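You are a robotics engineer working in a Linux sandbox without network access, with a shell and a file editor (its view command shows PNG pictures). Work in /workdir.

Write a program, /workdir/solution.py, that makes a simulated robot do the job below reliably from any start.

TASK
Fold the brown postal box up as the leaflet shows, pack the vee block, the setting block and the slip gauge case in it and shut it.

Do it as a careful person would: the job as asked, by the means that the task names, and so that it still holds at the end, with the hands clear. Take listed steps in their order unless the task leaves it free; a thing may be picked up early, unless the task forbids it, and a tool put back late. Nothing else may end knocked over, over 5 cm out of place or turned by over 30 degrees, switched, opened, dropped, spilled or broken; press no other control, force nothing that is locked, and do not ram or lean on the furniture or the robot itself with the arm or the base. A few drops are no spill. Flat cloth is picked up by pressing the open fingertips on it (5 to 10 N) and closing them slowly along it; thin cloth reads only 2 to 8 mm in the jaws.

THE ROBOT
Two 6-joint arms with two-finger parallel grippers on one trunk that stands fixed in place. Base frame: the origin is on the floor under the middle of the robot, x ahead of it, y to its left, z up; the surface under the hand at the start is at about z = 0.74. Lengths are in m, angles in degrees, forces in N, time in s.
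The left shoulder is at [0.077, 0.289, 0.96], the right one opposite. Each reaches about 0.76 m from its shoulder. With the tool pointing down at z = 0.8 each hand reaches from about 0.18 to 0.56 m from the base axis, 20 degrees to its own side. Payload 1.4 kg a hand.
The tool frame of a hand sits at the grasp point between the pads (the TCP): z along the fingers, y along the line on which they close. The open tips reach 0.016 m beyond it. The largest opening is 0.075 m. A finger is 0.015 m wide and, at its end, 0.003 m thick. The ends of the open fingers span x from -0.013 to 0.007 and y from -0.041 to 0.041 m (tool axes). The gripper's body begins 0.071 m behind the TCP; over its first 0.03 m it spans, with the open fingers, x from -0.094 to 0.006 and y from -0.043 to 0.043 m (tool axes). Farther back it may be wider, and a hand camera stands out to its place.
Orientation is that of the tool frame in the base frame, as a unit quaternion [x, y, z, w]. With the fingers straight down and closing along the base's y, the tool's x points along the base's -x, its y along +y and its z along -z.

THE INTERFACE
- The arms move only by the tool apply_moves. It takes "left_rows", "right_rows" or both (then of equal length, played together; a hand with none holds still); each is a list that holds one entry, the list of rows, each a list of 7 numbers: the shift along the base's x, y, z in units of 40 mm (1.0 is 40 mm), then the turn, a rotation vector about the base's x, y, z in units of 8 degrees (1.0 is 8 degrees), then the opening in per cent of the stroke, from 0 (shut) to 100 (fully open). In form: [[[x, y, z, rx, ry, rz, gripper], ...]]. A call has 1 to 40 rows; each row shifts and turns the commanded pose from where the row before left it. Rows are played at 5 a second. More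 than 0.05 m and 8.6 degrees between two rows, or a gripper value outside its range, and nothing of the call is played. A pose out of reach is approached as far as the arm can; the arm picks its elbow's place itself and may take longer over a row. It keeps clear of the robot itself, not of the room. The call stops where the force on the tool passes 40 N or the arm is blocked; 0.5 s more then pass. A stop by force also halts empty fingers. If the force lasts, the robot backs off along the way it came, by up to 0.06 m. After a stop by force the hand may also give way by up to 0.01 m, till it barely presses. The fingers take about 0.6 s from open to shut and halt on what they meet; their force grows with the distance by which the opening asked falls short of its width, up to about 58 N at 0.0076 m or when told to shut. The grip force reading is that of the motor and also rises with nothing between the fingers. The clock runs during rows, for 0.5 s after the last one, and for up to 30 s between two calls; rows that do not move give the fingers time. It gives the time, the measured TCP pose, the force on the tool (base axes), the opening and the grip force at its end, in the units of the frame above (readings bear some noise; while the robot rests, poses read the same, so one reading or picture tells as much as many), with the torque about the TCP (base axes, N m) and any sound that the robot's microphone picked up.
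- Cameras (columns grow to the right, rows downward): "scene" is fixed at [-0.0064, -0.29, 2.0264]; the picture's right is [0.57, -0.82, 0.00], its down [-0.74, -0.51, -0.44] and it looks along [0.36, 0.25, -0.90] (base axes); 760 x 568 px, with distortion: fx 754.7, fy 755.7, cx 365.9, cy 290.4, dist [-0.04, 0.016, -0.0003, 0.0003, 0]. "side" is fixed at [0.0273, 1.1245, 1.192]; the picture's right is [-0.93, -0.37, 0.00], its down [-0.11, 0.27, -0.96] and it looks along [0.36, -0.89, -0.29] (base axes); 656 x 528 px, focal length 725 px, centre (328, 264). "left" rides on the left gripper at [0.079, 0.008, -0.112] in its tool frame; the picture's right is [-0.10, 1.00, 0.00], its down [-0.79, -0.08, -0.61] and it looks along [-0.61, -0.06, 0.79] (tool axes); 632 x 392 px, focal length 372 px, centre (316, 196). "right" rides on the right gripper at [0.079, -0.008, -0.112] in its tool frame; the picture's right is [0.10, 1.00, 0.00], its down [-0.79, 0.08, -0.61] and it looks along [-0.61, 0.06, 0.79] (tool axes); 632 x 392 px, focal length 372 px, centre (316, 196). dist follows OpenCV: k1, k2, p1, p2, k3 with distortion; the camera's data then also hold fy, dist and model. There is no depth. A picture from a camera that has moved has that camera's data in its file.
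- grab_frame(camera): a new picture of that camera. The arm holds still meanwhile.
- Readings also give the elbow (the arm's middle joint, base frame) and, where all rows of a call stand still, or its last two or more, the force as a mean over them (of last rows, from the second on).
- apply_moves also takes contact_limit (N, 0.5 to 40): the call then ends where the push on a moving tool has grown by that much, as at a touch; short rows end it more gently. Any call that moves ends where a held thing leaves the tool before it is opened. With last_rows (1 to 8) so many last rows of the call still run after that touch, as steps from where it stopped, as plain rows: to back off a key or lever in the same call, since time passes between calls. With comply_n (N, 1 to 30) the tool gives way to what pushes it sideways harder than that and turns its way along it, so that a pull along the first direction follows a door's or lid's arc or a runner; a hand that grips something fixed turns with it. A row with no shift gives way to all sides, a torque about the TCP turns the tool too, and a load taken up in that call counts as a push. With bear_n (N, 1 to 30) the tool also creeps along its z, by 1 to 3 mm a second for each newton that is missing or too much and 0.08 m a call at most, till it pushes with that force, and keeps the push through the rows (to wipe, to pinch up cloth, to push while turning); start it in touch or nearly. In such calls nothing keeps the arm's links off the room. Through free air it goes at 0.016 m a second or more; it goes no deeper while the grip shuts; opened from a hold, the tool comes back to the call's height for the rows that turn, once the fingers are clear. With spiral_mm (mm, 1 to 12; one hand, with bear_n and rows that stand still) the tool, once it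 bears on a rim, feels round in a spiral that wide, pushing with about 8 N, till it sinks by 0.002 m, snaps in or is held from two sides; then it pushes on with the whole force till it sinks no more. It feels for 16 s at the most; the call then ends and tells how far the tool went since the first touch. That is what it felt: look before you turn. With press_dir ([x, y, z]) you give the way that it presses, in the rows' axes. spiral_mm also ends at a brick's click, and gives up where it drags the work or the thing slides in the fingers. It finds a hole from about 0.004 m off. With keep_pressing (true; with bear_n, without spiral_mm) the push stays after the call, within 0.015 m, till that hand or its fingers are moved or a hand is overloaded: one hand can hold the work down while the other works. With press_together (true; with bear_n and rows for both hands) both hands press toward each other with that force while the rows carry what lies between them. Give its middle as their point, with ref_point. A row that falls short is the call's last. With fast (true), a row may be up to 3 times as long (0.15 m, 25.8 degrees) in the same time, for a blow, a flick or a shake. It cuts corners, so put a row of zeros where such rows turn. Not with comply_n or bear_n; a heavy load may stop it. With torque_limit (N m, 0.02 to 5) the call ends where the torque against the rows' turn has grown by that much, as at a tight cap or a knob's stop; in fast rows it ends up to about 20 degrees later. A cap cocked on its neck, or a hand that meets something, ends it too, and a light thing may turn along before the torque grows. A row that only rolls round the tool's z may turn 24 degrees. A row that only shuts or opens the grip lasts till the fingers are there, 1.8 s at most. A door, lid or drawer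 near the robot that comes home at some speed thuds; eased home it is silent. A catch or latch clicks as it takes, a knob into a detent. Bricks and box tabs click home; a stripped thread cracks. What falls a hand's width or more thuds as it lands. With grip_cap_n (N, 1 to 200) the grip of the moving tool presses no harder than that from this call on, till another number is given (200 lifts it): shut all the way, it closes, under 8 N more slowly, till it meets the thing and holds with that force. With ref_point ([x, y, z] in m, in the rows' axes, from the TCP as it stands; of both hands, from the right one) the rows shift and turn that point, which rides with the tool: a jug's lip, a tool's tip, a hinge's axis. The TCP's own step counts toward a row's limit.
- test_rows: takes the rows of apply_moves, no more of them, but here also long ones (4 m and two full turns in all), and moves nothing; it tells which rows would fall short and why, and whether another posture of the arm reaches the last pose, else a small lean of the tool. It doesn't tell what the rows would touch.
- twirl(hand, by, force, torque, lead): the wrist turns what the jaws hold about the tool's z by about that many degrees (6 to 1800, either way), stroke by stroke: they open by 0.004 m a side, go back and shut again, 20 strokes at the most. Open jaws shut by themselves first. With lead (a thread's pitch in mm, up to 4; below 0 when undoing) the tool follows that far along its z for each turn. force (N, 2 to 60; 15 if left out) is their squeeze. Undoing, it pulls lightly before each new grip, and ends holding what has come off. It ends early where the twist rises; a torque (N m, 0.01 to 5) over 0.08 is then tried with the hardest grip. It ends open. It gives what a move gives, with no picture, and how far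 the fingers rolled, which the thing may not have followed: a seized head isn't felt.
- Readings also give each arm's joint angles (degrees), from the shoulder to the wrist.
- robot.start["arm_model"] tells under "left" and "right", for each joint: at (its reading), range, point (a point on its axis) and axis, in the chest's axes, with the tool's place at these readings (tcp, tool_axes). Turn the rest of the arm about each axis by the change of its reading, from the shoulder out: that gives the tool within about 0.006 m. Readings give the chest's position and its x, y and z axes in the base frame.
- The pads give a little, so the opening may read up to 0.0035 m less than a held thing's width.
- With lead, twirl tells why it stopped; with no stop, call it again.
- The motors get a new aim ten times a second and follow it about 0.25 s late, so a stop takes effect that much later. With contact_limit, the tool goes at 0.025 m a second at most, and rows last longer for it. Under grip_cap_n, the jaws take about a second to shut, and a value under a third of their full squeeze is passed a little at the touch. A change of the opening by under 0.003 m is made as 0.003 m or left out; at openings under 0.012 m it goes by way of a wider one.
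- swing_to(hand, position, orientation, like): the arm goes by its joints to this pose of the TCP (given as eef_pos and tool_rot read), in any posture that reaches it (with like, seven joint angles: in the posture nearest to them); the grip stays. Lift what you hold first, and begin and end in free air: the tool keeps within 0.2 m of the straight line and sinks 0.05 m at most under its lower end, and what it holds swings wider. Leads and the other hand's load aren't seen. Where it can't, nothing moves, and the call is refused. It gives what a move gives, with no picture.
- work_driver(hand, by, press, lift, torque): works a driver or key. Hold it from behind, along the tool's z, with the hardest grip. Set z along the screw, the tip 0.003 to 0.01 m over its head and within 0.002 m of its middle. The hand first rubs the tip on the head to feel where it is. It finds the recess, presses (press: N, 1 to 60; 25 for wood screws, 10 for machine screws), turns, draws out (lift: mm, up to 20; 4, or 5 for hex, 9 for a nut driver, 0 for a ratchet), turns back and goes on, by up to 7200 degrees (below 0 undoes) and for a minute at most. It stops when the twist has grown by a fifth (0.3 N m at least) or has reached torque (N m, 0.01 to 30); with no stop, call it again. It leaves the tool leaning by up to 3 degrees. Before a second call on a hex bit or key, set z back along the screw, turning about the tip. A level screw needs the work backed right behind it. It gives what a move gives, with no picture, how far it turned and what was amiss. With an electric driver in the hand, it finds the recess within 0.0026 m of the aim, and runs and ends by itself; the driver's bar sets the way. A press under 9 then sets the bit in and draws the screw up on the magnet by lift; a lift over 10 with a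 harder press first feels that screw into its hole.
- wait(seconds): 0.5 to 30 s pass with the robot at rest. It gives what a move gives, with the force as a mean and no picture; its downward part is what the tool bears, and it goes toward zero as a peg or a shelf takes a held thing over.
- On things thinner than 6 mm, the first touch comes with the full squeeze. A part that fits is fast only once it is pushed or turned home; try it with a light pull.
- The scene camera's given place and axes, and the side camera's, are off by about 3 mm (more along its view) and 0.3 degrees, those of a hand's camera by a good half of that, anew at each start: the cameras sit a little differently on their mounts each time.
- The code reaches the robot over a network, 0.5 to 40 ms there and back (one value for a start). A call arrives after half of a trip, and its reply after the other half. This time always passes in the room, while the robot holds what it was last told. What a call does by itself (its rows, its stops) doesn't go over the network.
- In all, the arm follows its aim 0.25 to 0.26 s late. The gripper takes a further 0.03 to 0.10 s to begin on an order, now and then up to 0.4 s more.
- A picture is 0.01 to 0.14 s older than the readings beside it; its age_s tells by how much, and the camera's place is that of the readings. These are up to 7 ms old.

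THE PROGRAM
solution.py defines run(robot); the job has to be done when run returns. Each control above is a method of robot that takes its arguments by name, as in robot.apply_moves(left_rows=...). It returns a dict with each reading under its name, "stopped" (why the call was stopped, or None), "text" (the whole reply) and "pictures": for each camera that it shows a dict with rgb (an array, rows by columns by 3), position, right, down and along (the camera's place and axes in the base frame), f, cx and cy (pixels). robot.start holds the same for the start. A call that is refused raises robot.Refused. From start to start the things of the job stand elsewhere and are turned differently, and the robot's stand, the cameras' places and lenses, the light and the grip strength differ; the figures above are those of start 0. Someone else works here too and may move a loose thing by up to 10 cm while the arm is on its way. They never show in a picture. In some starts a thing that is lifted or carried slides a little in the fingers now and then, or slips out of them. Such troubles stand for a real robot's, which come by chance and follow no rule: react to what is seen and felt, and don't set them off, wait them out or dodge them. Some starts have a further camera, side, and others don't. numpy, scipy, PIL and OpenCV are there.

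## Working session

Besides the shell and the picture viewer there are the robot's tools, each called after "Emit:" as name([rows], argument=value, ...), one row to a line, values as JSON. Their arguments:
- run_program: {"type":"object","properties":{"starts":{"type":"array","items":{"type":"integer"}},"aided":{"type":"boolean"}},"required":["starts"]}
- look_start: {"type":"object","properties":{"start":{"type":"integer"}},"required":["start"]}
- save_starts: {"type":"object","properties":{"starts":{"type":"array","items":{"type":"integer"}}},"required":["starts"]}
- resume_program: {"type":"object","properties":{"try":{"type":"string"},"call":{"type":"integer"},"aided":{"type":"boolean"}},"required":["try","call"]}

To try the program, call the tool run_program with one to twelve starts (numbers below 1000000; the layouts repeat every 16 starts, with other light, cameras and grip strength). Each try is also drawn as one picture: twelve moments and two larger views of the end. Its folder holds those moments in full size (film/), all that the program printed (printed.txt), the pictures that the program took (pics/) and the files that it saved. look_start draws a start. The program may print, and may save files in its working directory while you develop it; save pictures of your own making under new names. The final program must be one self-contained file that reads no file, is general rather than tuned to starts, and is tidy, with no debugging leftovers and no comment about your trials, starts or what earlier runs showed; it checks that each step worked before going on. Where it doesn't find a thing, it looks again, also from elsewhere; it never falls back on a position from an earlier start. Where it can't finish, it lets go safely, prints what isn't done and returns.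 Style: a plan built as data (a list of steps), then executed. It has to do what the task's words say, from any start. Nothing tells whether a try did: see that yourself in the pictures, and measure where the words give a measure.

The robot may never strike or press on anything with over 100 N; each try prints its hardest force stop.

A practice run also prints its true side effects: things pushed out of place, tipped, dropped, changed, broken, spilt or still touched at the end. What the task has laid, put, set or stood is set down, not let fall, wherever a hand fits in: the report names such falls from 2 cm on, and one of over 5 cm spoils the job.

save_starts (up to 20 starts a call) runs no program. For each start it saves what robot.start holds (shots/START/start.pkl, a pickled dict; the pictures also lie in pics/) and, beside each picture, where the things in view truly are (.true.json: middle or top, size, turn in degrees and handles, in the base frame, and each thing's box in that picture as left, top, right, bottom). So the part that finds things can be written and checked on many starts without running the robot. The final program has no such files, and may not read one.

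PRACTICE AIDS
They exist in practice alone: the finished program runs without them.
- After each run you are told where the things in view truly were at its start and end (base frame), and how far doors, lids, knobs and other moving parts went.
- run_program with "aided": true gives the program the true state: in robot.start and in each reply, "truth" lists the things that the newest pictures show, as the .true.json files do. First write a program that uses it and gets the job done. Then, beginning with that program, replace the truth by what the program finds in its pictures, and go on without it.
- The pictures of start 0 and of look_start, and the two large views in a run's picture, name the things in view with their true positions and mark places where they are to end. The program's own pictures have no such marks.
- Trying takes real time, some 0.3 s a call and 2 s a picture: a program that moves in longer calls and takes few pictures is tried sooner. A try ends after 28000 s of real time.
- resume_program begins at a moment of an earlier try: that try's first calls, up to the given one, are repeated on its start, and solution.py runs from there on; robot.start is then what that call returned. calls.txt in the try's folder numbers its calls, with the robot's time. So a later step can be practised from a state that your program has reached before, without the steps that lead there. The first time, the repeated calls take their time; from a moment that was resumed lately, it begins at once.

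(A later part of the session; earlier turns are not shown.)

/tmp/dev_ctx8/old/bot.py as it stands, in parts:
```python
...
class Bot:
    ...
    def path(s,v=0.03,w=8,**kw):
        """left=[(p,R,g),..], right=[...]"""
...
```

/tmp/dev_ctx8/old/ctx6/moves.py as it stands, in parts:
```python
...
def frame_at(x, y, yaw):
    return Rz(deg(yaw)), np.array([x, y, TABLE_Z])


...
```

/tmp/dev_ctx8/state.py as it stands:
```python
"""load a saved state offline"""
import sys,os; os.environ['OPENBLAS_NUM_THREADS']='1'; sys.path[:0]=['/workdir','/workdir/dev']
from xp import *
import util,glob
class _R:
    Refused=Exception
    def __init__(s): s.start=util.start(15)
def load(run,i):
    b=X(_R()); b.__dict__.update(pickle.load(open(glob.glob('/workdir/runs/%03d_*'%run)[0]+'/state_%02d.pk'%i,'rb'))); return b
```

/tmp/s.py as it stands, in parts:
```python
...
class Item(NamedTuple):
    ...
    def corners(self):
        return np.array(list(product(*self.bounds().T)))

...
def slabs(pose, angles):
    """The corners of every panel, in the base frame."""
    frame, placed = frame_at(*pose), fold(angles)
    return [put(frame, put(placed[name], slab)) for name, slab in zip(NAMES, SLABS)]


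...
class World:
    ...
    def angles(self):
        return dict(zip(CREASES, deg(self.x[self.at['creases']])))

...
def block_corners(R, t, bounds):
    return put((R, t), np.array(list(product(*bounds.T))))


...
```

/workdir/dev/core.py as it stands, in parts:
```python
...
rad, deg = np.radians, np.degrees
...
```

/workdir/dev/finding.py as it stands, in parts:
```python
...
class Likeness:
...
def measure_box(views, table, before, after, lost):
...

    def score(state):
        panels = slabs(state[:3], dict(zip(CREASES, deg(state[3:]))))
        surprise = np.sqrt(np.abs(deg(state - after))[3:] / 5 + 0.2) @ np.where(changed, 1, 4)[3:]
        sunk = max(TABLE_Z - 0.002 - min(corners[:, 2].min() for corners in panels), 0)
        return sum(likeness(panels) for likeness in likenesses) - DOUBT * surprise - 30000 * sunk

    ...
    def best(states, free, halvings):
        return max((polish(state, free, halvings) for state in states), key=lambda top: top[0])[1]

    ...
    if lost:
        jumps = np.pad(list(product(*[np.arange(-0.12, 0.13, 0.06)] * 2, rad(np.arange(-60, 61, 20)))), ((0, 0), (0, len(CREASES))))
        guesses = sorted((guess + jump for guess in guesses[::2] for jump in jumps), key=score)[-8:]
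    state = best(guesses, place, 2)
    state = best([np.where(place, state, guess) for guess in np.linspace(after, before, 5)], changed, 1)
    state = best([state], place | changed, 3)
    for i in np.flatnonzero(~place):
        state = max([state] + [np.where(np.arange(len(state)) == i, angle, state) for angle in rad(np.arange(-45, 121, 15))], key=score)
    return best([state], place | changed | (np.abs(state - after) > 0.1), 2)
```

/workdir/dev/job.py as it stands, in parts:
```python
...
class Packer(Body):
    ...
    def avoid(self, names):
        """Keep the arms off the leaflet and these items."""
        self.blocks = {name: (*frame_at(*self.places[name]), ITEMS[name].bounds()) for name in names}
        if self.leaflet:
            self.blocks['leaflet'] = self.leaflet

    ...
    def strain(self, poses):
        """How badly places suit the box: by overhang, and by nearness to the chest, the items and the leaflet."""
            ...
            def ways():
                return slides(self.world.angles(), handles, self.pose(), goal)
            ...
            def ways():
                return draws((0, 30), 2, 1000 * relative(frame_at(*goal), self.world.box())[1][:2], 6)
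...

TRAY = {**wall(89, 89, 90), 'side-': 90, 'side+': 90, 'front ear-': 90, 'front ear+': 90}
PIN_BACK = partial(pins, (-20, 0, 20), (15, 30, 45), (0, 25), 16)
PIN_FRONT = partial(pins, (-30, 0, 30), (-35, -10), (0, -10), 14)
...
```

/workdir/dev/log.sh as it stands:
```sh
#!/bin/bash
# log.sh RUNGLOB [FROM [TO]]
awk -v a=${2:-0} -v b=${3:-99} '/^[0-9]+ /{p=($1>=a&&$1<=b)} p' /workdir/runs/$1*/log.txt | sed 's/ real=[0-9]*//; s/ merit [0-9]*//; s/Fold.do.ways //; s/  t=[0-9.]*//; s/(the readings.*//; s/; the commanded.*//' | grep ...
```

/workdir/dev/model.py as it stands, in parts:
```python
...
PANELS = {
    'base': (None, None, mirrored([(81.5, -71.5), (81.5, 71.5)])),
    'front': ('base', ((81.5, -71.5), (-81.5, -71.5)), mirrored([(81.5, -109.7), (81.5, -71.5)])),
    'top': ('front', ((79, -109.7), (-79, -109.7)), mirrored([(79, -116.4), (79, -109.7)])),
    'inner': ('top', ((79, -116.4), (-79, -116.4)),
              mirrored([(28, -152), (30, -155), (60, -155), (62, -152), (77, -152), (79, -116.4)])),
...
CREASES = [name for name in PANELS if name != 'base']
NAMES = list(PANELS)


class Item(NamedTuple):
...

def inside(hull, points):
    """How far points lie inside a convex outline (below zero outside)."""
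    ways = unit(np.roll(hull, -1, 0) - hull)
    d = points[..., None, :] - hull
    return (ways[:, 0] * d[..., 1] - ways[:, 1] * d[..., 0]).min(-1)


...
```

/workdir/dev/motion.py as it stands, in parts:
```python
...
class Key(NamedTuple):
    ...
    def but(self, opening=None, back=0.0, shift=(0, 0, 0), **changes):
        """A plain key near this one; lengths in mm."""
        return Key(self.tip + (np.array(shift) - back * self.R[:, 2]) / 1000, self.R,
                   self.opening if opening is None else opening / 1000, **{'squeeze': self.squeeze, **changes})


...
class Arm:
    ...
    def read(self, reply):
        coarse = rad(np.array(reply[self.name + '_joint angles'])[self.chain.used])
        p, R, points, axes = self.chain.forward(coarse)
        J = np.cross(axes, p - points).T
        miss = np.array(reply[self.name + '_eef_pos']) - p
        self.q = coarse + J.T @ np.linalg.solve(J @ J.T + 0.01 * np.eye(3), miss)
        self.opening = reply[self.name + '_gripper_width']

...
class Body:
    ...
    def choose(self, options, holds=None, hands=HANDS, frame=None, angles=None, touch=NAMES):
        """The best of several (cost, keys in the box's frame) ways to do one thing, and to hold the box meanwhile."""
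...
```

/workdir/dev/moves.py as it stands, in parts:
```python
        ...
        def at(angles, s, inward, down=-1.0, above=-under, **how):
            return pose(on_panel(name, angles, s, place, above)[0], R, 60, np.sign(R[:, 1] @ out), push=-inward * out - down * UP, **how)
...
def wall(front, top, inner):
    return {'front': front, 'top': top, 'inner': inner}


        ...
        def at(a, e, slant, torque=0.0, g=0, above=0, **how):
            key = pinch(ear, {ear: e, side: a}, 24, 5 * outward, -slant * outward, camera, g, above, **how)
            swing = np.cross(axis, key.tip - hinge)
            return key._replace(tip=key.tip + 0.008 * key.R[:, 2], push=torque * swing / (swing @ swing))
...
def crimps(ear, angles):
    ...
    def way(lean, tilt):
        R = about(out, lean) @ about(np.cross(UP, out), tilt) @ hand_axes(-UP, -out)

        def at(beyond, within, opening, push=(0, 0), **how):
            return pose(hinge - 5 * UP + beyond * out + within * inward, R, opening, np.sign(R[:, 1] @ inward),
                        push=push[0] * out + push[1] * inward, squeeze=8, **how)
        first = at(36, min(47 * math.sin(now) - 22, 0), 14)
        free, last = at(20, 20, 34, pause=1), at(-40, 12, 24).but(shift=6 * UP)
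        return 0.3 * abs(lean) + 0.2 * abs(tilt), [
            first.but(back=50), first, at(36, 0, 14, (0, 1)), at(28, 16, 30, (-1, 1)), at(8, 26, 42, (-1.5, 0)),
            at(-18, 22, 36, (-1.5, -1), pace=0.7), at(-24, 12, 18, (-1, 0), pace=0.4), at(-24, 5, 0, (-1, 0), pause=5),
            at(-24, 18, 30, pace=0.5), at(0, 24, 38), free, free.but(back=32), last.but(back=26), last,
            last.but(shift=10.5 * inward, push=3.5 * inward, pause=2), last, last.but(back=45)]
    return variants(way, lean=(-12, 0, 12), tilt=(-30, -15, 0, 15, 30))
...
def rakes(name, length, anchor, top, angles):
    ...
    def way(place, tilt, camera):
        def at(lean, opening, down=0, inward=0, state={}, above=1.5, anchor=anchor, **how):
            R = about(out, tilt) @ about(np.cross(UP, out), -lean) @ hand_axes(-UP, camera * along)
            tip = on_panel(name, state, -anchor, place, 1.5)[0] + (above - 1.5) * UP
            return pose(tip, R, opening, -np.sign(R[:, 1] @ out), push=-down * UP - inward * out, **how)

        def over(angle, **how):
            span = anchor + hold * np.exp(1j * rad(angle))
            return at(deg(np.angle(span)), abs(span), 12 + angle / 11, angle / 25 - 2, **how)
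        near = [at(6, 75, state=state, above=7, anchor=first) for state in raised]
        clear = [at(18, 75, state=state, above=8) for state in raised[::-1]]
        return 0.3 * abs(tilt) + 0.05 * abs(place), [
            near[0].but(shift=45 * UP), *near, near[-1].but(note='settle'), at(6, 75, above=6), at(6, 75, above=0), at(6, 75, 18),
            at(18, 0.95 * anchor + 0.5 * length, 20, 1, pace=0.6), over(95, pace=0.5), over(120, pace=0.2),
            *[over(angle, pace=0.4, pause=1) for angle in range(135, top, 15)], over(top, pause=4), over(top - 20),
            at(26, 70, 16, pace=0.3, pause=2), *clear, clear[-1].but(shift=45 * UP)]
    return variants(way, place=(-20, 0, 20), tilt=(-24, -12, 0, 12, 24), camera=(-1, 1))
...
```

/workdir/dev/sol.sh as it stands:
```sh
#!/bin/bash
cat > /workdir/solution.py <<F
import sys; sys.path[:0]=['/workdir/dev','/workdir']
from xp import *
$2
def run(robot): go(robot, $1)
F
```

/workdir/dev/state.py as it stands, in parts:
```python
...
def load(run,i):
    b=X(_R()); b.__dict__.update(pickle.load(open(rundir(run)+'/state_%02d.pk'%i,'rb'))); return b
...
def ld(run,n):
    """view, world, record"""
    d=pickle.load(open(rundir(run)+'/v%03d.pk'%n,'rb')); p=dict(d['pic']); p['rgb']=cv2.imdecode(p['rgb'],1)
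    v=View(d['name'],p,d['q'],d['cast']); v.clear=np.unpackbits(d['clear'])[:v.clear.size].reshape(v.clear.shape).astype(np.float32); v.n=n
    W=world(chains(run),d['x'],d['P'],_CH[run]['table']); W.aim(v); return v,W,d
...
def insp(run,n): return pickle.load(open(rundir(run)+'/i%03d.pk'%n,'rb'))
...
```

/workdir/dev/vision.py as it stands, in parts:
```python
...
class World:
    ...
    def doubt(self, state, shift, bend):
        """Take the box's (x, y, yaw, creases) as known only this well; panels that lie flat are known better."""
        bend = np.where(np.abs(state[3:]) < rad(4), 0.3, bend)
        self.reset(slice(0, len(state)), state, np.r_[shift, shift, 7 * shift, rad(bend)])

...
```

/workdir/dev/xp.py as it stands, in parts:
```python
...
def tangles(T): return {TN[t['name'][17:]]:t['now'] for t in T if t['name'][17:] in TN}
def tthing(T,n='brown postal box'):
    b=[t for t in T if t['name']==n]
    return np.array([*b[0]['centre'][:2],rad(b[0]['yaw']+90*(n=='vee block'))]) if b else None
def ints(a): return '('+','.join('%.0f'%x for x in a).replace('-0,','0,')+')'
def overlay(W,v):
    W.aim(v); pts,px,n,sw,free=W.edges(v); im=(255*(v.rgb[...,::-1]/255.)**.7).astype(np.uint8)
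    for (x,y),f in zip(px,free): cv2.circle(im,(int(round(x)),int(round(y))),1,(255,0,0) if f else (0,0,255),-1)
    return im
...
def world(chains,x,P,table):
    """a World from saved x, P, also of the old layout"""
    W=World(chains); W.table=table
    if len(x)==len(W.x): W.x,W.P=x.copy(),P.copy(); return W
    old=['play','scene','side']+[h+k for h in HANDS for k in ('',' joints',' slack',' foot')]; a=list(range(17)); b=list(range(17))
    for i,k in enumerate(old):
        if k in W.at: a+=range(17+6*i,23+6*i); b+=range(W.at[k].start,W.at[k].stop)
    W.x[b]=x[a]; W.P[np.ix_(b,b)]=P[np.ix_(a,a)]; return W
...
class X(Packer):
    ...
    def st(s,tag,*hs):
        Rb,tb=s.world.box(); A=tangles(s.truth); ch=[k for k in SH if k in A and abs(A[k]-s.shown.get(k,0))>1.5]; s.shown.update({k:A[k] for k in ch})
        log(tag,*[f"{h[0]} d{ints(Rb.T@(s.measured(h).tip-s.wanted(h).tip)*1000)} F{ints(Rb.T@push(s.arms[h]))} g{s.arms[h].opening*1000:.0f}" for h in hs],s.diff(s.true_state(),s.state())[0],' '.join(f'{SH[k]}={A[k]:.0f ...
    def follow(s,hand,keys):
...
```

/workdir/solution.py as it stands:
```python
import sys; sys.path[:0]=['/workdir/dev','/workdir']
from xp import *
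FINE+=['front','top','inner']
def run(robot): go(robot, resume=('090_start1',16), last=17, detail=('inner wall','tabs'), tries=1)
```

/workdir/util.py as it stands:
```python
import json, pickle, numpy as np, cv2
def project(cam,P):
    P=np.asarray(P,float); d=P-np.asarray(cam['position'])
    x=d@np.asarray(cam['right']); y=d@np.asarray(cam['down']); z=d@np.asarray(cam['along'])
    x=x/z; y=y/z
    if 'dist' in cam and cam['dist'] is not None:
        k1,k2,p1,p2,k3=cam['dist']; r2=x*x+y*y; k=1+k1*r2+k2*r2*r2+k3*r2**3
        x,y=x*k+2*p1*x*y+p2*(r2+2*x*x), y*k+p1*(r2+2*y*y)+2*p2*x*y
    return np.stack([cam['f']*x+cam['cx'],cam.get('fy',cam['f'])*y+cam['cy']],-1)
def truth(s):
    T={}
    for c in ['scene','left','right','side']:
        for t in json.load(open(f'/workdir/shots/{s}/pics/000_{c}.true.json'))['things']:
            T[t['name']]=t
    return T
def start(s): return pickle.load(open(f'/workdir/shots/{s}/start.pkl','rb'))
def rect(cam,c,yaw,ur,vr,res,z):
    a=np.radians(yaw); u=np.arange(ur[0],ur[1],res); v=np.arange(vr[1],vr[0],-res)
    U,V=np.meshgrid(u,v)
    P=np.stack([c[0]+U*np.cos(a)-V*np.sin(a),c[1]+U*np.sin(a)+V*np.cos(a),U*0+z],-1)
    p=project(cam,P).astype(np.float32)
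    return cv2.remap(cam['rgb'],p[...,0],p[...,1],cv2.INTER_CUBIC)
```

```bash
cd /workdir
python3 - <<'E'
p='dev/model.py'; s=open(p).read()
s=s.replace('''def inside(hull''','''def settled(state):
    """The box's (x, y, yaw, creases), given that a front which stays upright holds the whole tray square."""
    square = np.isin(['x', 'y', 'yaw', *CREASES], list(TRAY)) & (state[3 + CREASES.index('front')] > rad(75))
    return np.where(square, rad(90), state)


def inside(hull''')
s=s.replace("NAMES = list(PANELS)\n","NAMES = list(PANELS)\nTRAY = dict.fromkeys(('front', 'top', 'inner', 'side-', 'side+', 'front ear-', 'front ear+'), 90)\n")
open(p,'w').write(s)
p='dev/vision.py'; s=open(p).read()
s=s.replace('''panels that lie flat are known better."""
        bend = np.where(np.abs(state[3:]) < rad(4), 0.3, bend)''','''panels that lie flat or are locked are known better."""
        state = settled(state)
        bend = np.where((np.abs(state[3:]) < rad(4)) | (state[3:] == rad(90)), 0.3, bend)''')
open(p,'w').write(s)
p='dev/finding.py'; s=open(p).read()
s=s.replace('''    def score(state):
        panels''','''    def score(state):
        state = settled(state)
        panels''').replace("    return best([state], place | changed | (np.abs(state - after) > 0.1), 2)","    return settled(best([state], place | changed | (np.abs(state - after) > 0.1), 2))")
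open(p,'w').write(s)
p='dev/job.py'; s=open(p).read()
s=s.replace("TRAY = {**wall(89, 89, 90), 'side-': 90, 'side+': 90, 'front ear-': 90, 'front ear+': 90}\n","")
open(p,'w').write(s)
E
dev/log.sh 090_start6 0 2 | head -24; echo; dev/log.sh 090_start5 1 10 | head -70
```

```text
0 find the blank and the items call=0
    => i11 box(-3,-1,0) peak 10
1 lift the back ear- call=25
  left room 13 (joints 30) #12 (356,159,-47)
    sight v15 corr (2,3,0)
    => i16 box(-1,0,2) be-=59 peak 24
2 haul the side- up call=39
  set_aside.by_grip right vee block room 22 (joints) #20 (355,159,-45)
    sight v20 corr (-2,-7,1)
  set_aside.by_touch left slip gauge case room 19 (joints) #227 (355,159,-45)
    sight v22 corr (2,6,0)
  move_box.ways left room 29 (joints) #13 (355,159,-45)
haul the side- up: the box has been moved
    => i32 box(-84,-35,53) peak 14 | err be-+69
2 haul the side- up call=92
  set_aside.by_grip left slip gauge case room 34 (fingers) #39 (271,194,8)
  move_box.ways left room -1-1 (joints) #5 (271,194,8)
haul the side- up: the hands have no room
    => i40 box(0,-1,-0) peak 6 | err be-+74
2 haul the side- up call=115
  move_box.ways left room -1-1 (joints) #5 (272,193,8)
haul the side- up: the hands have no room
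    => i45 box(0,0,-0) peak 3 | err be-+74
2 haul the side- up call=122

1 lift the back ear- call=25
  right room 18 (joints 18) #14 (328,164,156)
    => i16 box(1,0,0) be-=28 peak 25
1 lift the back ear- call=40
  right room 18 (joints 18) #14 (327,164,156)
    => i20 box(1,0,-0) be-=61 peak 24
2 haul the side- up call=54
  set_aside.by_grip right vee block room 17 (joints) #22 (326,165,156)
  move_box.ways right room 22 (joints) #14 (326,165,156)
    => i27 box(5,4,1) peak 15
  right room 16 (setting block 18) #22 (374,92,126)
    => i31 box(0,0,0) s-=52 be-=-7 peak 26
3 fold the side- over call=92
  left room 21 (chest) #5 (374,92,126)
    => i35 box(10,1,1) s-=69 peak 18
4 crease the side- call=103
  left room 16 (box) #13 (368,100,127)
    => i39 box(25,0,3) s-=83 fe-=-10 peak 27
4 crease the side- call=114
  move_box.ways left room 19 (box) #36 (353,119,130)
    => i44 box(1,-2,1) peak 7
  left room 22 (chest) #5 (381,72,126)
    => i48 box(8,-1,1) s-=94 fe-=-41 be-=-24 peak 29
5 lift the front ear+ call=134
  left room 13 (joints 27) #13 (377,79,126)
    => i52 box(0,-1,-0) fe+=61 peak 26
6 haul the side+ up call=149
  left room 19 (joints 20) #36 (378,79,126)
    => i56 box(-3,1,2) s+=52 fe+=-6 peak 28
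7 fold the side+ over call=162
  left room 21 (joints) #14 (378,76,128)
    sight v59 corr (-1,-3,-0)
    => i60 box(-1,1,0) s+=70 peak 15
8 crease the side+ call=173
  left room 19 (joints) #14 (379,75,128)
crease the side+: stopped in row 26 (left hand): the force on the tool passed its limit at 40 N 
    => i64 box(-14,-3,-2) peak 5 | err s+-5 be++6
8 crease the side+ call=187
  left room 16 (joints) #14 (388,67,127)
crease the side+: stopped in row 23 (left hand): the force on the tool passed its limit at 40 N 
    => i68 box(-32,-5,-3) peak 6
8 crease the side+ call=200
  set_aside.by_grip right setting block room 22 (joints) #10 (409,45,124)
  move_box.ways left room 30 (joints) #97 (409,45,124)
    => i75 box(-3,0,-0) peak 10
  left room 18 (joints) #14 (382,68,125)
crease the side+: stopped in row 24 (left hand): the force on the tool passed its limit at 40 N 
    => i79 box(-24,-3,-2) peak 6
8 crease the side+ call=236
  left room 11 (joints) #4 (397,51,123)
crease the side+: stopped in row 23 (left hand): the force on the tool passed its limit at 42 N 
    => i83 box(-56,-10,-4) peak 9
8 crease the side+ call=250
  move_box.ways right room 33 (box) #66 (435,11,119)
    => i88 box(-1,2,-1) peak 6
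  right room 25 (joints) #12 (399,68,124)
    sight v91 corr (0,4,-0)
    => i92 box(-2,0,0) s+=91 fe+=-22 be+=-41 peak 28 | err be++6
9 turn the back ear- in call=270
  move_box.ways left room 31 (joints) #96 (400,66,124)
    => i97 box(0,-2,1) peak 5
  right room 4 (chest 12) #5 (401,69,45)
    => i101 box(4,-13,6) s-=94 be-=4 peak 18
9 turn the back ear- in call=291
  move_box.ways left room 26 (joints) #96 (413,62,51)
    => i106 box(-3,-1,1) peak 5 | err s-+20
  left room 6 (joints 6) #9 (377,69,-2)
    => i110 box(0,1,-0) be-=84 peak 18 | err s-+21 be--81
9 turn the back ear- in call=312
  left room 9 (box 9) #14 (377,70,-2)
```

```bash
cd /workdir && cat dev/reinspect.py; python3 - <<'E'
import sys; sys.path[:0]=['/workdir/dev','/workdir']
from state import *
r=(90,6)
for n in list(range(19,38)):
    v,W,d=ld(r,n); t=tthing(d['truth']); print(n,v.name,d['t'],ints([*t[:2]*1000,deg(t[2])]),[ints([*tthing(d['truth'],k)[:2]*1000]) for k in ITEMS],tangles(d['truth'])['back ear-'])
I=insp(r,32); print(I['views'],ints([*I['est'][:2]*1000,*deg(I['est'][2:])]))
ims=[]
for n in I['views'][-3:]:
    v,W,d=ld(r,n); W.x[:17]=I['est']; ims.append(cv2.resize(overlay(W,v),(630,420)))
v,W,d=ld(r,19); ims.append(cv2.resize(overlay(W,v),(630,420)))
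cv2.imwrite('v/a.png',np.vstack([np.hstack(ims[:2]),np.hstack(ims[2:])]))
E
```

```text
import sys; sys.path.insert(0,'/workdir/dev')
from state import *
def again(run,n,show=True):
    I=insp(run,n); b=Packer(_R()); b.world=W=world(I['chains'],I['x'],I['P'],I['table']); b.leaflet,b.places=I['leaflet'],I['places']
    V={v.name:v for v in (ld(run,k)[0] for k in I['views'][:3])}
    for v in V.values(): W.aim(v)
    b.view=lambda c:V[c]; b.park_both=lambda:0
    fit=W.fit
    def logged(views,tol):
        s=W.x[:17].copy(); m=W.misfit; r=[]; W.misfit=lambda v:(r.append([m(v)]+[m([k]) for k in v]) or r[0][0]); ok=fit(views,tol); W.misfit=m
        if show: print('region',ints((s-I['true'])[:2]*1000),ints(deg(s-I['true'])[2:]),'misfit',*['%.3f'%x for x in r[0]],'\n  final',ints(deg(W.x[:17]-I['true'])[2:]))
        return ok
    W.fit=logged
    with suppress(Trouble): b.inspect(I['before'],I['after'])
    return I,W,V
from state import _R
if __name__=='__main__':
    ims=[]
    for run,n in eval(sys.argv[1]):
        I,W,V=again(run,n)
        for v in V.values(): im=overlay(W,v); im[v.clear<.5]//=2; ims.append(crop(v,W,I['true'],im=im))
        if len(sys.argv)>2:
            for v in V.values(): ims.append(crop(v,W,I['true'],im=np.uint8(255*np.dstack([v.table,v.card,1-v.clear]))))
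    mont(ims,3)
19 scene 62.2 (356,158,-45) ['(534,17)', '(544,-197)', '(636,139)'] 58.6
20 right 68.6 (356,158,-45) ['(534,17)', '(544,-197)', '(636,139)'] 58.6
21 scene 93.7 (356,158,-45) ['(629,-122)', '(544,-197)', '(636,139)'] 58.6
22 left 98.3 (356,158,-45) ['(629,-122)', '(544,-197)', '(636,139)'] 58.6
23 scene 121.6 (273,192,8) ['(629,-122)', '(544,-197)', '(359,464)'] 58.4
24 left 125.4 (273,192,8) ['(629,-122)', '(544,-197)', '(359,464)'] 58.4
25 right 130.7 (273,192,8) ['(629,-122)', '(544,-197)', '(359,464)'] 58.4
26 right 133.4 (273,192,8) ['(629,-122)', '(544,-197)', '(359,464)'] 58.4
27 right 136.8 (273,192,8) ['(629,-122)', '(544,-197)', '(359,464)'] 58.4
28 right 139.3 (273,192,8) ['(629,-122)', '(544,-197)', '(359,464)'] 58.4
29 left 145.0 (273,192,8) ['(629,-122)', '(544,-197)', '(359,464)'] 58.4
30 left 147.4 (273,192,8) ['(629,-122)', '(544,-197)', '(359,464)'] 58.4
31 left 152.7 (273,192,8) ['(629,-122)', '(544,-197)', '(359,464)'] 58.4
32 scene 156.9 (273,192,8) ['(629,-122)', '(544,-197)', '(359,464)'] 58.4
33 left 156.9 (273,192,8) ['(629,-122)', '(544,-197)', '(359,464)'] 58.4
34 right 156.9 (273,192,8) ['(629,-122)', '(544,-197)', '(359,464)'] 58.4
35 scene 156.9 (273,192,8) ['(629,-122)', '(544,-197)', '(359,464)'] 58.4
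36 left 164.6 (273,192,8) ['(629,-122)', '(544,-197)', '(359,464)'] 58.4
37 left 170.1 (273,192,8) ['(629,-122)', '(544,-197)', '(359,464)'] 58.4
[32, 33, 34] (271,194,8,0,0,0,0,0,0,0,0,0,0,0,127,0,-0)
```

View /workdir/v/a.png

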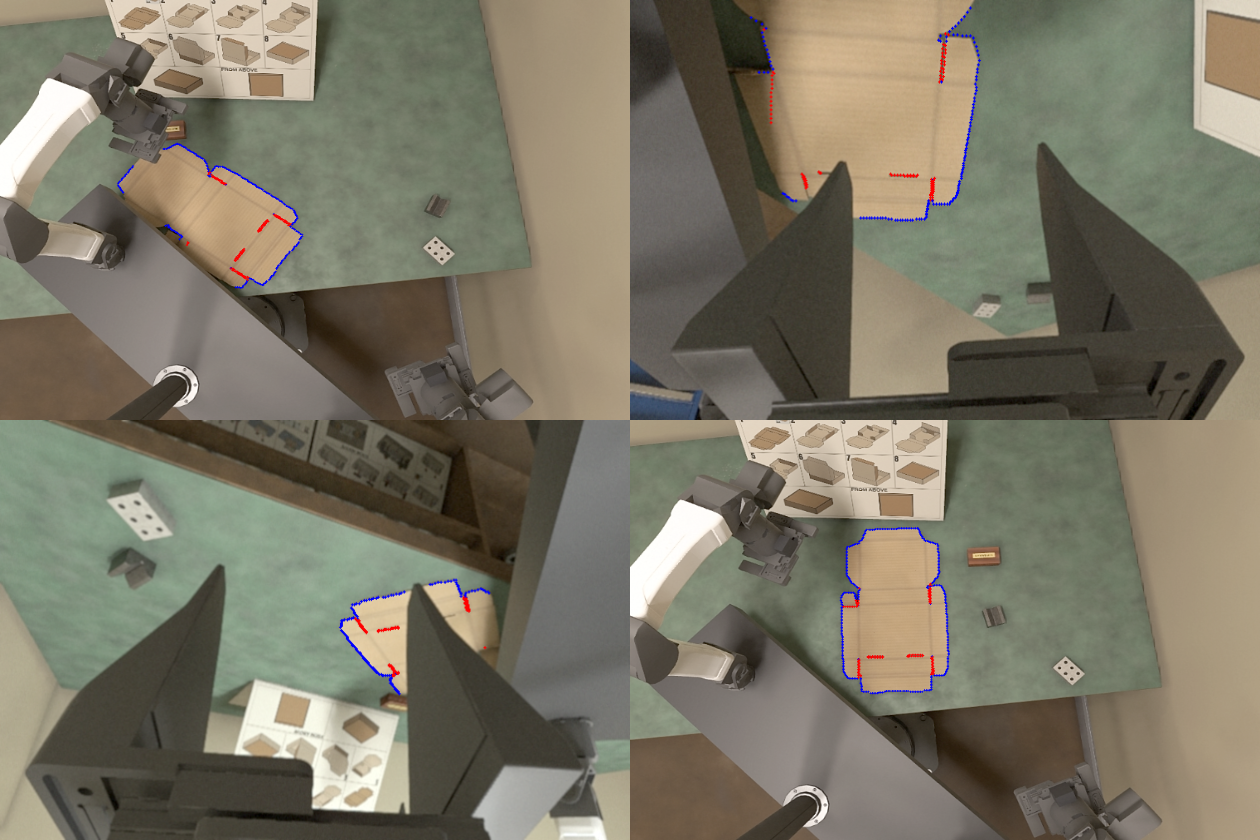

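```bash
cd /workdir && sed -i 's/ g{s.arms\[h\].opening\*1000:.0f}" for h in hs\]/ g{s.arms[h].opening*1000:.0f}"+(" R"+ints(Rb.T@s.reply[h+"_ft_force"]) if np.linalg.norm(s.reply[h+"_ft_force"])>18 else "") for h in hs]/' dev/xp.py && dev/sol.sh "resume=('090_start5',8), last=8, detail=('crease',), tries=1"
```

```text
(no output)
```

Emit:
resume_program(try="090_start5", call=173, aided=true)

```text
start 5: the program ran to its end; ended at 400 s after 28 calls; force stops 0; side effects: none; picture: runs/098_start5/film.png
truly, at the start (base frame, m): brown postal box middle [0.327, 0.159, 0.741], turned 156.0 degrees; vee block middle [0.552, 0.074, 0.752], turned 115.0 degrees; brown postal box inside top [0.326, 0.157, 0.743], turned 156.0 degrees; setting block middle [0.387, -0.158, 0.75], turned -143.0 degrees; slip gauge case middle [0.68, 0.029, 0.751], turned -40.0 degrees; brown postal box lid middle [0.255, -0.002, 0.741], turned to -0.0 degrees (shut 90.0, open 0.0); brown postal box lid flap middle [0.223, -0.076, 0.741], turned to 0.0 degrees (shut 90.0, open 0.0); brown postal box left lid wing middle [0.338, -0.041, 0.741], turned to 0.0 degrees (shut 90.0, open 0.0); brown postal box right lid wing middle [0.171, 0.033, 0.741], turned to 0.0 degrees (shut 90.0, open 0.0); brown postal box back wall middle [0.29, 0.076, 0.741], turned to -0.0 degrees (shut 90.0, open 0.0); brown postal box left back ear middle [0.382, 0.036, 0.741], turned to 0.0 degrees (shut 90.0, open 0.0); brown postal box right back ear middle [0.199, 0.117, 0.741], turned to 0.0 degrees (shut 90.0, open 0.0); brown postal box right side middle [0.235, 0.2, 0.741], turned to 0.0 degrees (shut 90.0, open 0.0); brown postal box right front ear middle [0.272, 0.284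, 0.741], turned to 0.0 degrees (shut 90.0, open 0.0); brown postal box front wall middle [0.364, 0.242, 0.741], turned to -0.0 degrees (shut 90.0, open 0.0); brown postal box wall top middle [0.373, 0.262, 0.741], turned to -0.0 degrees (shut 90.0, open 0.0)
truly, at the end (base frame, m): brown postal box middle [0.38, 0.068, 0.742], turned 128.0 degrees; vee block middle [0.524, -0.191, 0.752], turned 103.0 degrees; brown postal box inside top [0.378, 0.067, 0.743], turned 128.0 degrees; setting block middle [0.387, -0.158, 0.75], turned -143.0 degrees; slip gauge case middle [0.68, 0.029, 0.751], turned -40.0 degrees; box leaflet middle [0.566, 0.438, 0.873], turned -69.0 degrees; brown postal box right front ear middle [0.396, 0.193, 0.761], turned to -17.9 degrees (shut 90.0, open 0.0); brown postal box left lid wing middle [0.295, -0.114, 0.742], turned to 0.0 degrees (shut 90.0, open 0.0); brown postal box right side middle [0.33, 0.131, 0.761], turned to 92.2 degrees (shut 90.0, open 0.0); brown postal box lid flap middle [0.177, -0.091, 0.741], turned to -0.0 degrees (shut 90.0, open 0.0); brown postal box left back ear middle [0.365, -0.057, 0.761], turned to -23.5 degrees (shut 90.0, open 0.0); brown postal box lid middle [0.241, -0.041, 0.742], turned to -0.0 degrees (shut 90.0, open 0.0); brown postal box right back ear middle [0.254, 0.089, 0.761], turned to -38.4 degrees (shut 90.0, open 0.0); brown postal box inner wall middle [0.486, 0.151, 0.742], turned to -0.0 degrees (shut 90.0, open 0.0); brown postal box wall top middle [0.469, 0.138, 0.742], turned to -0.0 degrees (shut 90.0, open 0.0); brown postal box front wall middle [0.451, 0.124, 0.742], turned to 0.1 degrees (shut 90.0, open 0.0)
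truly, parts that move: brown postal box lid turns from 90 (shut) to 0 (open) degrees: -0 at the start, -0 to 0.3 on the way, -0 at the end; brown postal box lid flap turns from 90 (shut) to 0 (open) degrees: 0 at the start, 0 to 0 on the way, -0 at the end; brown postal box left lid wing turns from 90 (shut) to 0 (open) degrees: 0 at the start, -0.1 to 0 on the way, 0 at the end; brown postal box right lid wing turns from 90 (shut) to 0 (open) degrees: 0 at the start, 0 to 0 on the way, 0 at the end; brown postal box back wall turns from 90 (shut) to 0 (open) degrees: -0 at the start, -0.1 to 0.1 on the way, 0 at the end; brown postal box left back ear turns from 90 (shut) to 0 (open) degrees: 0 at the start, -78.8 to 64.7 on the way, -23.5 at the end; brown postal box right back ear turns from 90 (shut) to 0 (open) degrees: 0 at the start, -77.3 to 0.1 on the way, -38.4 at the end; brown postal box right side turns from 90 (shut) to 0 (open) degrees: 0 at the start, 0 to 162.7 on the way, 92.2 at the end
left: []
```

```bash
cd /workdir && cat runs/098_start5/log.txt; dev/sol.sh "resume=('090_start4',12), last=12, detail=('turn the',), tries=1"
```

```text
8 crease the side+  t=363.9 call=173 real=0
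  Fold.do.ways left room 19 merit 116 (joints) #14 (379,75,128)
   (71,0,57) l d(1,1,-3) F(0,0,2) g74 box(-5,3,-0) s-=94 s+=70 fe-=-41 fe+=-7 be-=-24
   (71,0,12) l d(3,3,-2) F(0,-1,1) g74 box(-5,3,-0) 
   (71,0,12) l d(1,2,-2) F(0,0,1) g74 box(-5,3,-0) 
   (61,0,11) l d(-2,-1,0) F(0,0,-0) g74 box(-6,3,-0) 
   (61,0,5) l d(0,0,0) F(0,0,-0) g74 box(-6,3,-0) 
   (61,0,7) l d(0,-1,-4) F(0,0,-16) g74 R(1,-1,22) box(-6,3,-0) 
   (59,0,14) l d(0,-1,-4) F(-2,0,-19) g74 R(8,0,21) box(-6,3,-0) s+=76
   (51,0,20) l d(0,-2,-4) F(-3,0,-19) g63 R(9,2,20) box(-6,3,-0) s+=96
   (44,0,18) l d(0,-1,-5) F(-3,0,-21) g49 R(15,1,25) box(-6,3,-0) s+=118
   (40,0,15) l d(-1,-1,-5) F(-4,0,-23) g39 R(23,4,30) box(-6,3,-0) s+=134
   (38,0,11) l d(0,-2,-4) F(-5,1,-25) g33 R(-2,-2,22) box(-7,4,-0) s+=144 fe+=-23 be+=-21
   (36,0,7) l d(1,-3,-1) F(-5,1,-27) g27 R(-2,-1,23) box(-7,4,-0) s+=155 fe+=-51 be+=-49
   (36,0,4) l d(1,-3,1) F(-6,1,-29) g24 R(0,-1,26) box(-7,4,-0) s+=163 fe+=-77 be+=-77
   (37,0,10) l d(-3,-2,-5) F(-5,1,-25) g30 R(10,1,27) box(-8,3,-0) s+=154 fe+=-61 be+=-61
   (55,0,18) l d(-1,-4,-2) F(-1,1,-15) g70 box(-8,3,-0) s+=92 fe+=-18 be+=-38
   (59,0,21) l d(1,2,-1) F(0,0,1) g73 box(-8,3,-0) 
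   (59,0,66) l d(0,1,0) F(0,0,0) g73 box(-8,3,-0) 
    => i64 box(-2,0,-0) s+=92 fe+=-18 be+=-38 peak 38
LEFT [] t=400 real=45
```

Emit:
resume_program(try="090_start4", call=202, aided=true)

```text
start 4: the program ran to its end; ended at 499 s after 31 calls; force stops 0; side effects: none; picture: runs/099_start4/film.png
truly, at the start (base frame, m): brown postal box middle [0.377, 0.148, 0.741], turned -55.0 degrees; vee block middle [0.652, -0.135, 0.752], turned -51.0 degrees; brown postal box inside top [0.378, 0.149, 0.743], turned -55.0 degrees; setting block middle [0.594, -0.062, 0.75], turned -152.0 degrees; slip gauge case middle [0.717, -0.023, 0.751], turned 67.0 degrees; brown postal box left front ear middle [0.244, 0.177, 0.741], turned to 0.0 degrees (shut 90.0, open 0.0); brown postal box left side middle [0.319, 0.23, 0.741], turned to 0.0 degrees (shut 90.0, open 0.0); brown postal box front wall middle [0.303, 0.096, 0.741], turned to -0.0 degrees (shut 90.0, open 0.0); brown postal box wall top middle [0.284, 0.083, 0.741], turned to 0.0 degrees (shut 90.0, open 0.0); brown postal box inner wall middle [0.266, 0.07, 0.741], turned to 0.0 degrees (shut 90.0, open 0.0); brown postal box left back ear middle [0.393, 0.282, 0.741], turned to 0.0 degrees (shut 90.0, open 0.0); brown postal box back wall middle [0.451, 0.2, 0.741], turned to -0.0 degrees (shut 90.0, open 0.0); brown postal box right front ear middle [0.36, 0.013, 0.741], turned to 0.0 degrees (shut 90.0, open 0.0); brown postal box right side middle [0.435, 0.066, 0.741], turned to 0.0 degrees (shut 90.0, open 0.0); brown postal box right back ear middle [0.508, 0.118, 0.741], turned to 0.0 degrees (shut 90.0, open 0.0); brown postal box left lid wing middle [0.471,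 0.326, 0.741], turned to 0.0 degrees (shut 90.0, open 0.0)
truly, at the end (base frame, m): brown postal box middle [0.408, 0.119, 0.742], turned 23.0 degrees; vee block middle [0.652, -0.135, 0.752], turned -51.0 degrees; brown postal box inside top [0.408, 0.121, 0.743], turned 23.0 degrees; setting block middle [0.594, -0.062, 0.75], turned -152.0 degrees; slip gauge case middle [0.717, -0.023, 0.751], turned 67.0 degrees; brown postal box lid flap middle [0.306, 0.355, 0.741], turned to 0.0 degrees (shut 90.0, open 0.0); brown postal box lid middle [0.338, 0.281, 0.741], turned to -0.0 degrees (shut 90.0, open 0.0); brown postal box right lid wing middle [0.421, 0.319, 0.742], turned to 0.0 degrees (shut 90.0, open 0.0); brown postal box left lid wing middle [0.254, 0.247, 0.742], turned to 0.1 degrees (shut 90.0, open 0.0); brown postal box right back ear middle [0.436, 0.208, 0.761], turned to 83.2 degrees (shut 90.0, open 0.0); brown postal box back wall middle [0.372, 0.202, 0.742], turned to 0.0 degrees (shut 90.0, open 0.0); brown postal box left back ear middle [0.326, 0.16, 0.76], turned to 85.4 degrees (shut 90.0, open 0.0); brown postal box right side middle [0.483, 0.152, 0.761], turned to 88.7 degrees (shut 90.0, open 0.0); brown postal box left side middle [0.334, 0.087, 0.761], turned to 90.5 degrees (shut 90.0, open 0.0); brown postal box right front ear middle [0.489, 0.08, 0.761], turned to 89.8 degrees (shut 90.0, open 0.0); brown postal box left front ear middle [0.383, 0.031, 0.76], turned to 83.8 degrees (shut 90.0, open 0.0)
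truly, parts that move: brown postal box left front ear turns from 90 (shut) to 0 (open) degrees: 0 at the start, -64.4 to 99.8 on the way, 83.8 at the end; brown postal box left side turns from 90 (shut) to 0 (open) degrees: 0 at the start, 0 to 160.3 on the way, 90.5 at the end; brown postal box front wall turns from 90 (shut) to 0 (open) degrees: -0 at the start, -0 to 0.2 on the way, 0 at the end; brown postal box wall top turns from 90 (shut) to 0 (open) degrees: 0 at the start, 0 to 0 on the way, 0 at the end; brown postal box inner wall turns from 90 (shut) to 0 (open) degrees: 0 at the start, 0 to 0 on the way, 0 at the end; brown postal box left back ear turns from 90 (shut) to 0 (open) degrees: 0 at the start, -66 to 85.4 on the way, 85.4 at the end; brown postal box back wall turns from 90 (shut) to 0 (open) degrees: -0 at the start, -0.2 to 0.1 on the way, 0 at the end; brown postal box right front ear turns from 90 (shut) to 0 (open) degrees: 0 at the start, -50 to 172 on the way, 89.8 at the end
left: []
```

```bash
cd /workdir && cat runs/099_start4/log.txt
```

```text
12 turn the front ear+ in  t=457.5 call=202 real=0
  Fold.do.ways left room 16 merit 104 (joints 19) #6 (399,126,23)
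   (-25,10,7) r d(-5,1,-1) F(1,0,-1) g0 box(6,-10,-0) s-=90 s+=88 fe-=84 fe+=-9 be-=85 be+=83
   (-25,10,3) r d(-9,2,-2) F(1,0,-13) g0 box(6,-10,-0) 
    sight v78 corr (-3,3,-1)
   (116,-91,65) l d(-1,-5,-1) F(0,0,0) g15 box(4,-9,-0) 
   (116,-104,16) l d(0,0,0) F(0,0,0) g15 box(4,-9,-0) 
   (89,-104,16) l d(-9,1,-1) F(0,0,-0) g15 box(4,-9,-0) s+=91 fe+=35
   (81,-96,16) l d(-10,5,-3) F(0,0,-0) g30 box(4,-9,-0) fe+=68
   (77,-76,16) l d(-4,11,-3) F(0,0,-0) g43 box(4,-9,-0) fe+=112
   (78,-50,16) l d(1,10,-4) F(0,0,1) g35 box(4,-9,-0) s+=83 fe+=146
   (79,-44,16) l d(-4,5,-4) F(0,1,1) g22 box(4,-9,-0) fe+=152
   (77,-44,16) l d(1,5,-4) F(-1,1,1) g7 box(4,-9,-0) s+=90 fe+=172
   (79,-44,16) l d(0,-2,-0) F(0,0,0) g30 box(4,-9,-0) s+=80 fe+=148
   (77,-68,16) l d(-3,0,-2) F(0,1,1) g38 box(4,-9,-0) fe+=111
   (79,-88,16) l d(-3,2,-1) F(0,0,1) g35 box(4,-9,-0) fe+=90
   (79,-80,47) l d(2,0,1) F(0,0,-0) g35 box(4,-9,-0) 
   (82,-21,47) l d(-2,5,-3) F(0,0,1) g26 box(4,-9,-0) 
   (82,-28,22) l d(-7,4,-4) F(1,0,1) g26 box(4,-9,-0) 
   (71,-28,22) l d(-7,3,-5) F(-3,0,1) g26 box(4,-9,-0) s+=92
   (82,-28,22) l d(1,0,-0) F(0,0,0) g26 box(4,-9,-0) s+=89
   (82,-16,66) l d(1,2,-3) F(0,0,1) g26 box(4,-9,-0) 
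   (-25,10,7) r d(3,3,4) F(0,0,-1) g0 box(6,-10,-0) 
   (-25,10,53) r d(0,2,-0) F(-1,0,0) g0 box(6,-10,-0) 
    => i79 box(1,0,0) fe+=90 peak 18
LEFT [] t=498 real=56
```

```bash
cd /workdir && python3 - <<'E'
p='dev/moves.py'; s=open(p).read()
s=s.replace("abs(span), 12 + angle / 11,","abs(span), 4 + angle / 8,").replace("at(6, 75, 18),\n            at(18, 0.95 * anchor + 0.5 * length, 20,","at(6, 75, 15),\n            at(18, 0.95 * anchor + 0.5 * length, 16,").replace("at(26, 70, 16, pace","at(26, 70, 14, pace")
s=s.replace("free, last = at(20, 20, 34, pause=1), at(-40, 12, 24).but(shift=6 * UP)","free, last = at(20, 20, 34, pause=1), at(-40, 18, 42).but(shift=6 * UP)")
s=s.replace("last.but(shift=10.5 * inward, push=3.5 * inward, pause=2)","last.but(24, shift=13.5 * inward, push=3.5 * inward, pause=2)")
open(p,'w').write(s)
E
cat > dev/top.py <<'E'
"""top view drawing of a state"""
from state import *
def top(b,poses=(),S=600):
    im=np.full((S,S,3),255,np.uint8); P=lambda p:np.int32(np.c_[(0.65-np.asarray(p)[:,1]),(1.1-np.asarray(p)[:,0])]*S/1.15)
    hull=lambda p,c,t=1:cv2.polylines(im,[cv2.convexHull(P(p))],True,c,t)
    hull(b.world.table,(0,160,0),2); hull(block_corners(np.eye(3),0,CHEST),(90,90,90),2)
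    if b.leaflet: hull(block_corners(*b.leaflet),(255,0,0),2)
    for k,pose in enumerate([b.pose(),*poses]):
        for s in slabs(pose,b.world.angles()): hull(s,(40,110,180) if k==0 else (200,0,200))
    for n,p in b.places.items(): hull(put(frame_at(*p),ITEMS[n].corners()),(0,0,255)); cv2.putText(im,n[:2],tuple(P([p])[0]),0,.4,0)
    return im
E
python3 - <<'E'
import sys; sys.path[:0]=['/workdir/dev','/workdir']
from top import *
b=load((90,5),9); S=PLAN[9]
cv2.imwrite('v/a.png',np.hstack([top(b,[(.4,.07,rad(-35))]),top(load((90,6),2))]))
b.avoid(())
for yaw in (-65,-50,-35,-20,-5):
    print(yaw,end=' ')
    for x in (.36,.40,.44):
        for y in (.1,.04,-.02):
            p=np.array([x,y,rad(yaw)]); c=b.choose(S.ways(b.world.angles()),S.pin(),frame=frame_at(*p))
            print('%3.0f/%3.0f'%(b.strain(p[None])[0],c.room),end=' ')
        print('|',end='')
    print()
E
```

```text
-65  33/ 19  29/ 19   7/ 19 | 35/ 17  36/ 19   5/ 19 | 36/ 17  36/ 19   3/ 19 |
-50  33/ 16  34/ 20   6/ 16 | 33/ 21  34/ 23  18/ 23 | 33/ 15  36/ 23  23/ 23 |
-35  33/ 22  35/ 20   7/ 19 | 33/ 22  33/ 19  26/ 17 | 33/ 21  33/ 19  38/ 17 |
-20  34/ 15  15/ 14   8/  9 | 33/ 17  33/ 14  30/ 13 | 33/ 15  33/ 15  36/ 16 |
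-5   3/ 11   3/  6   6/  4 | 33/ 14  15/  7   7/  6 | 33/ 15  35/  7  22/  1 |
```

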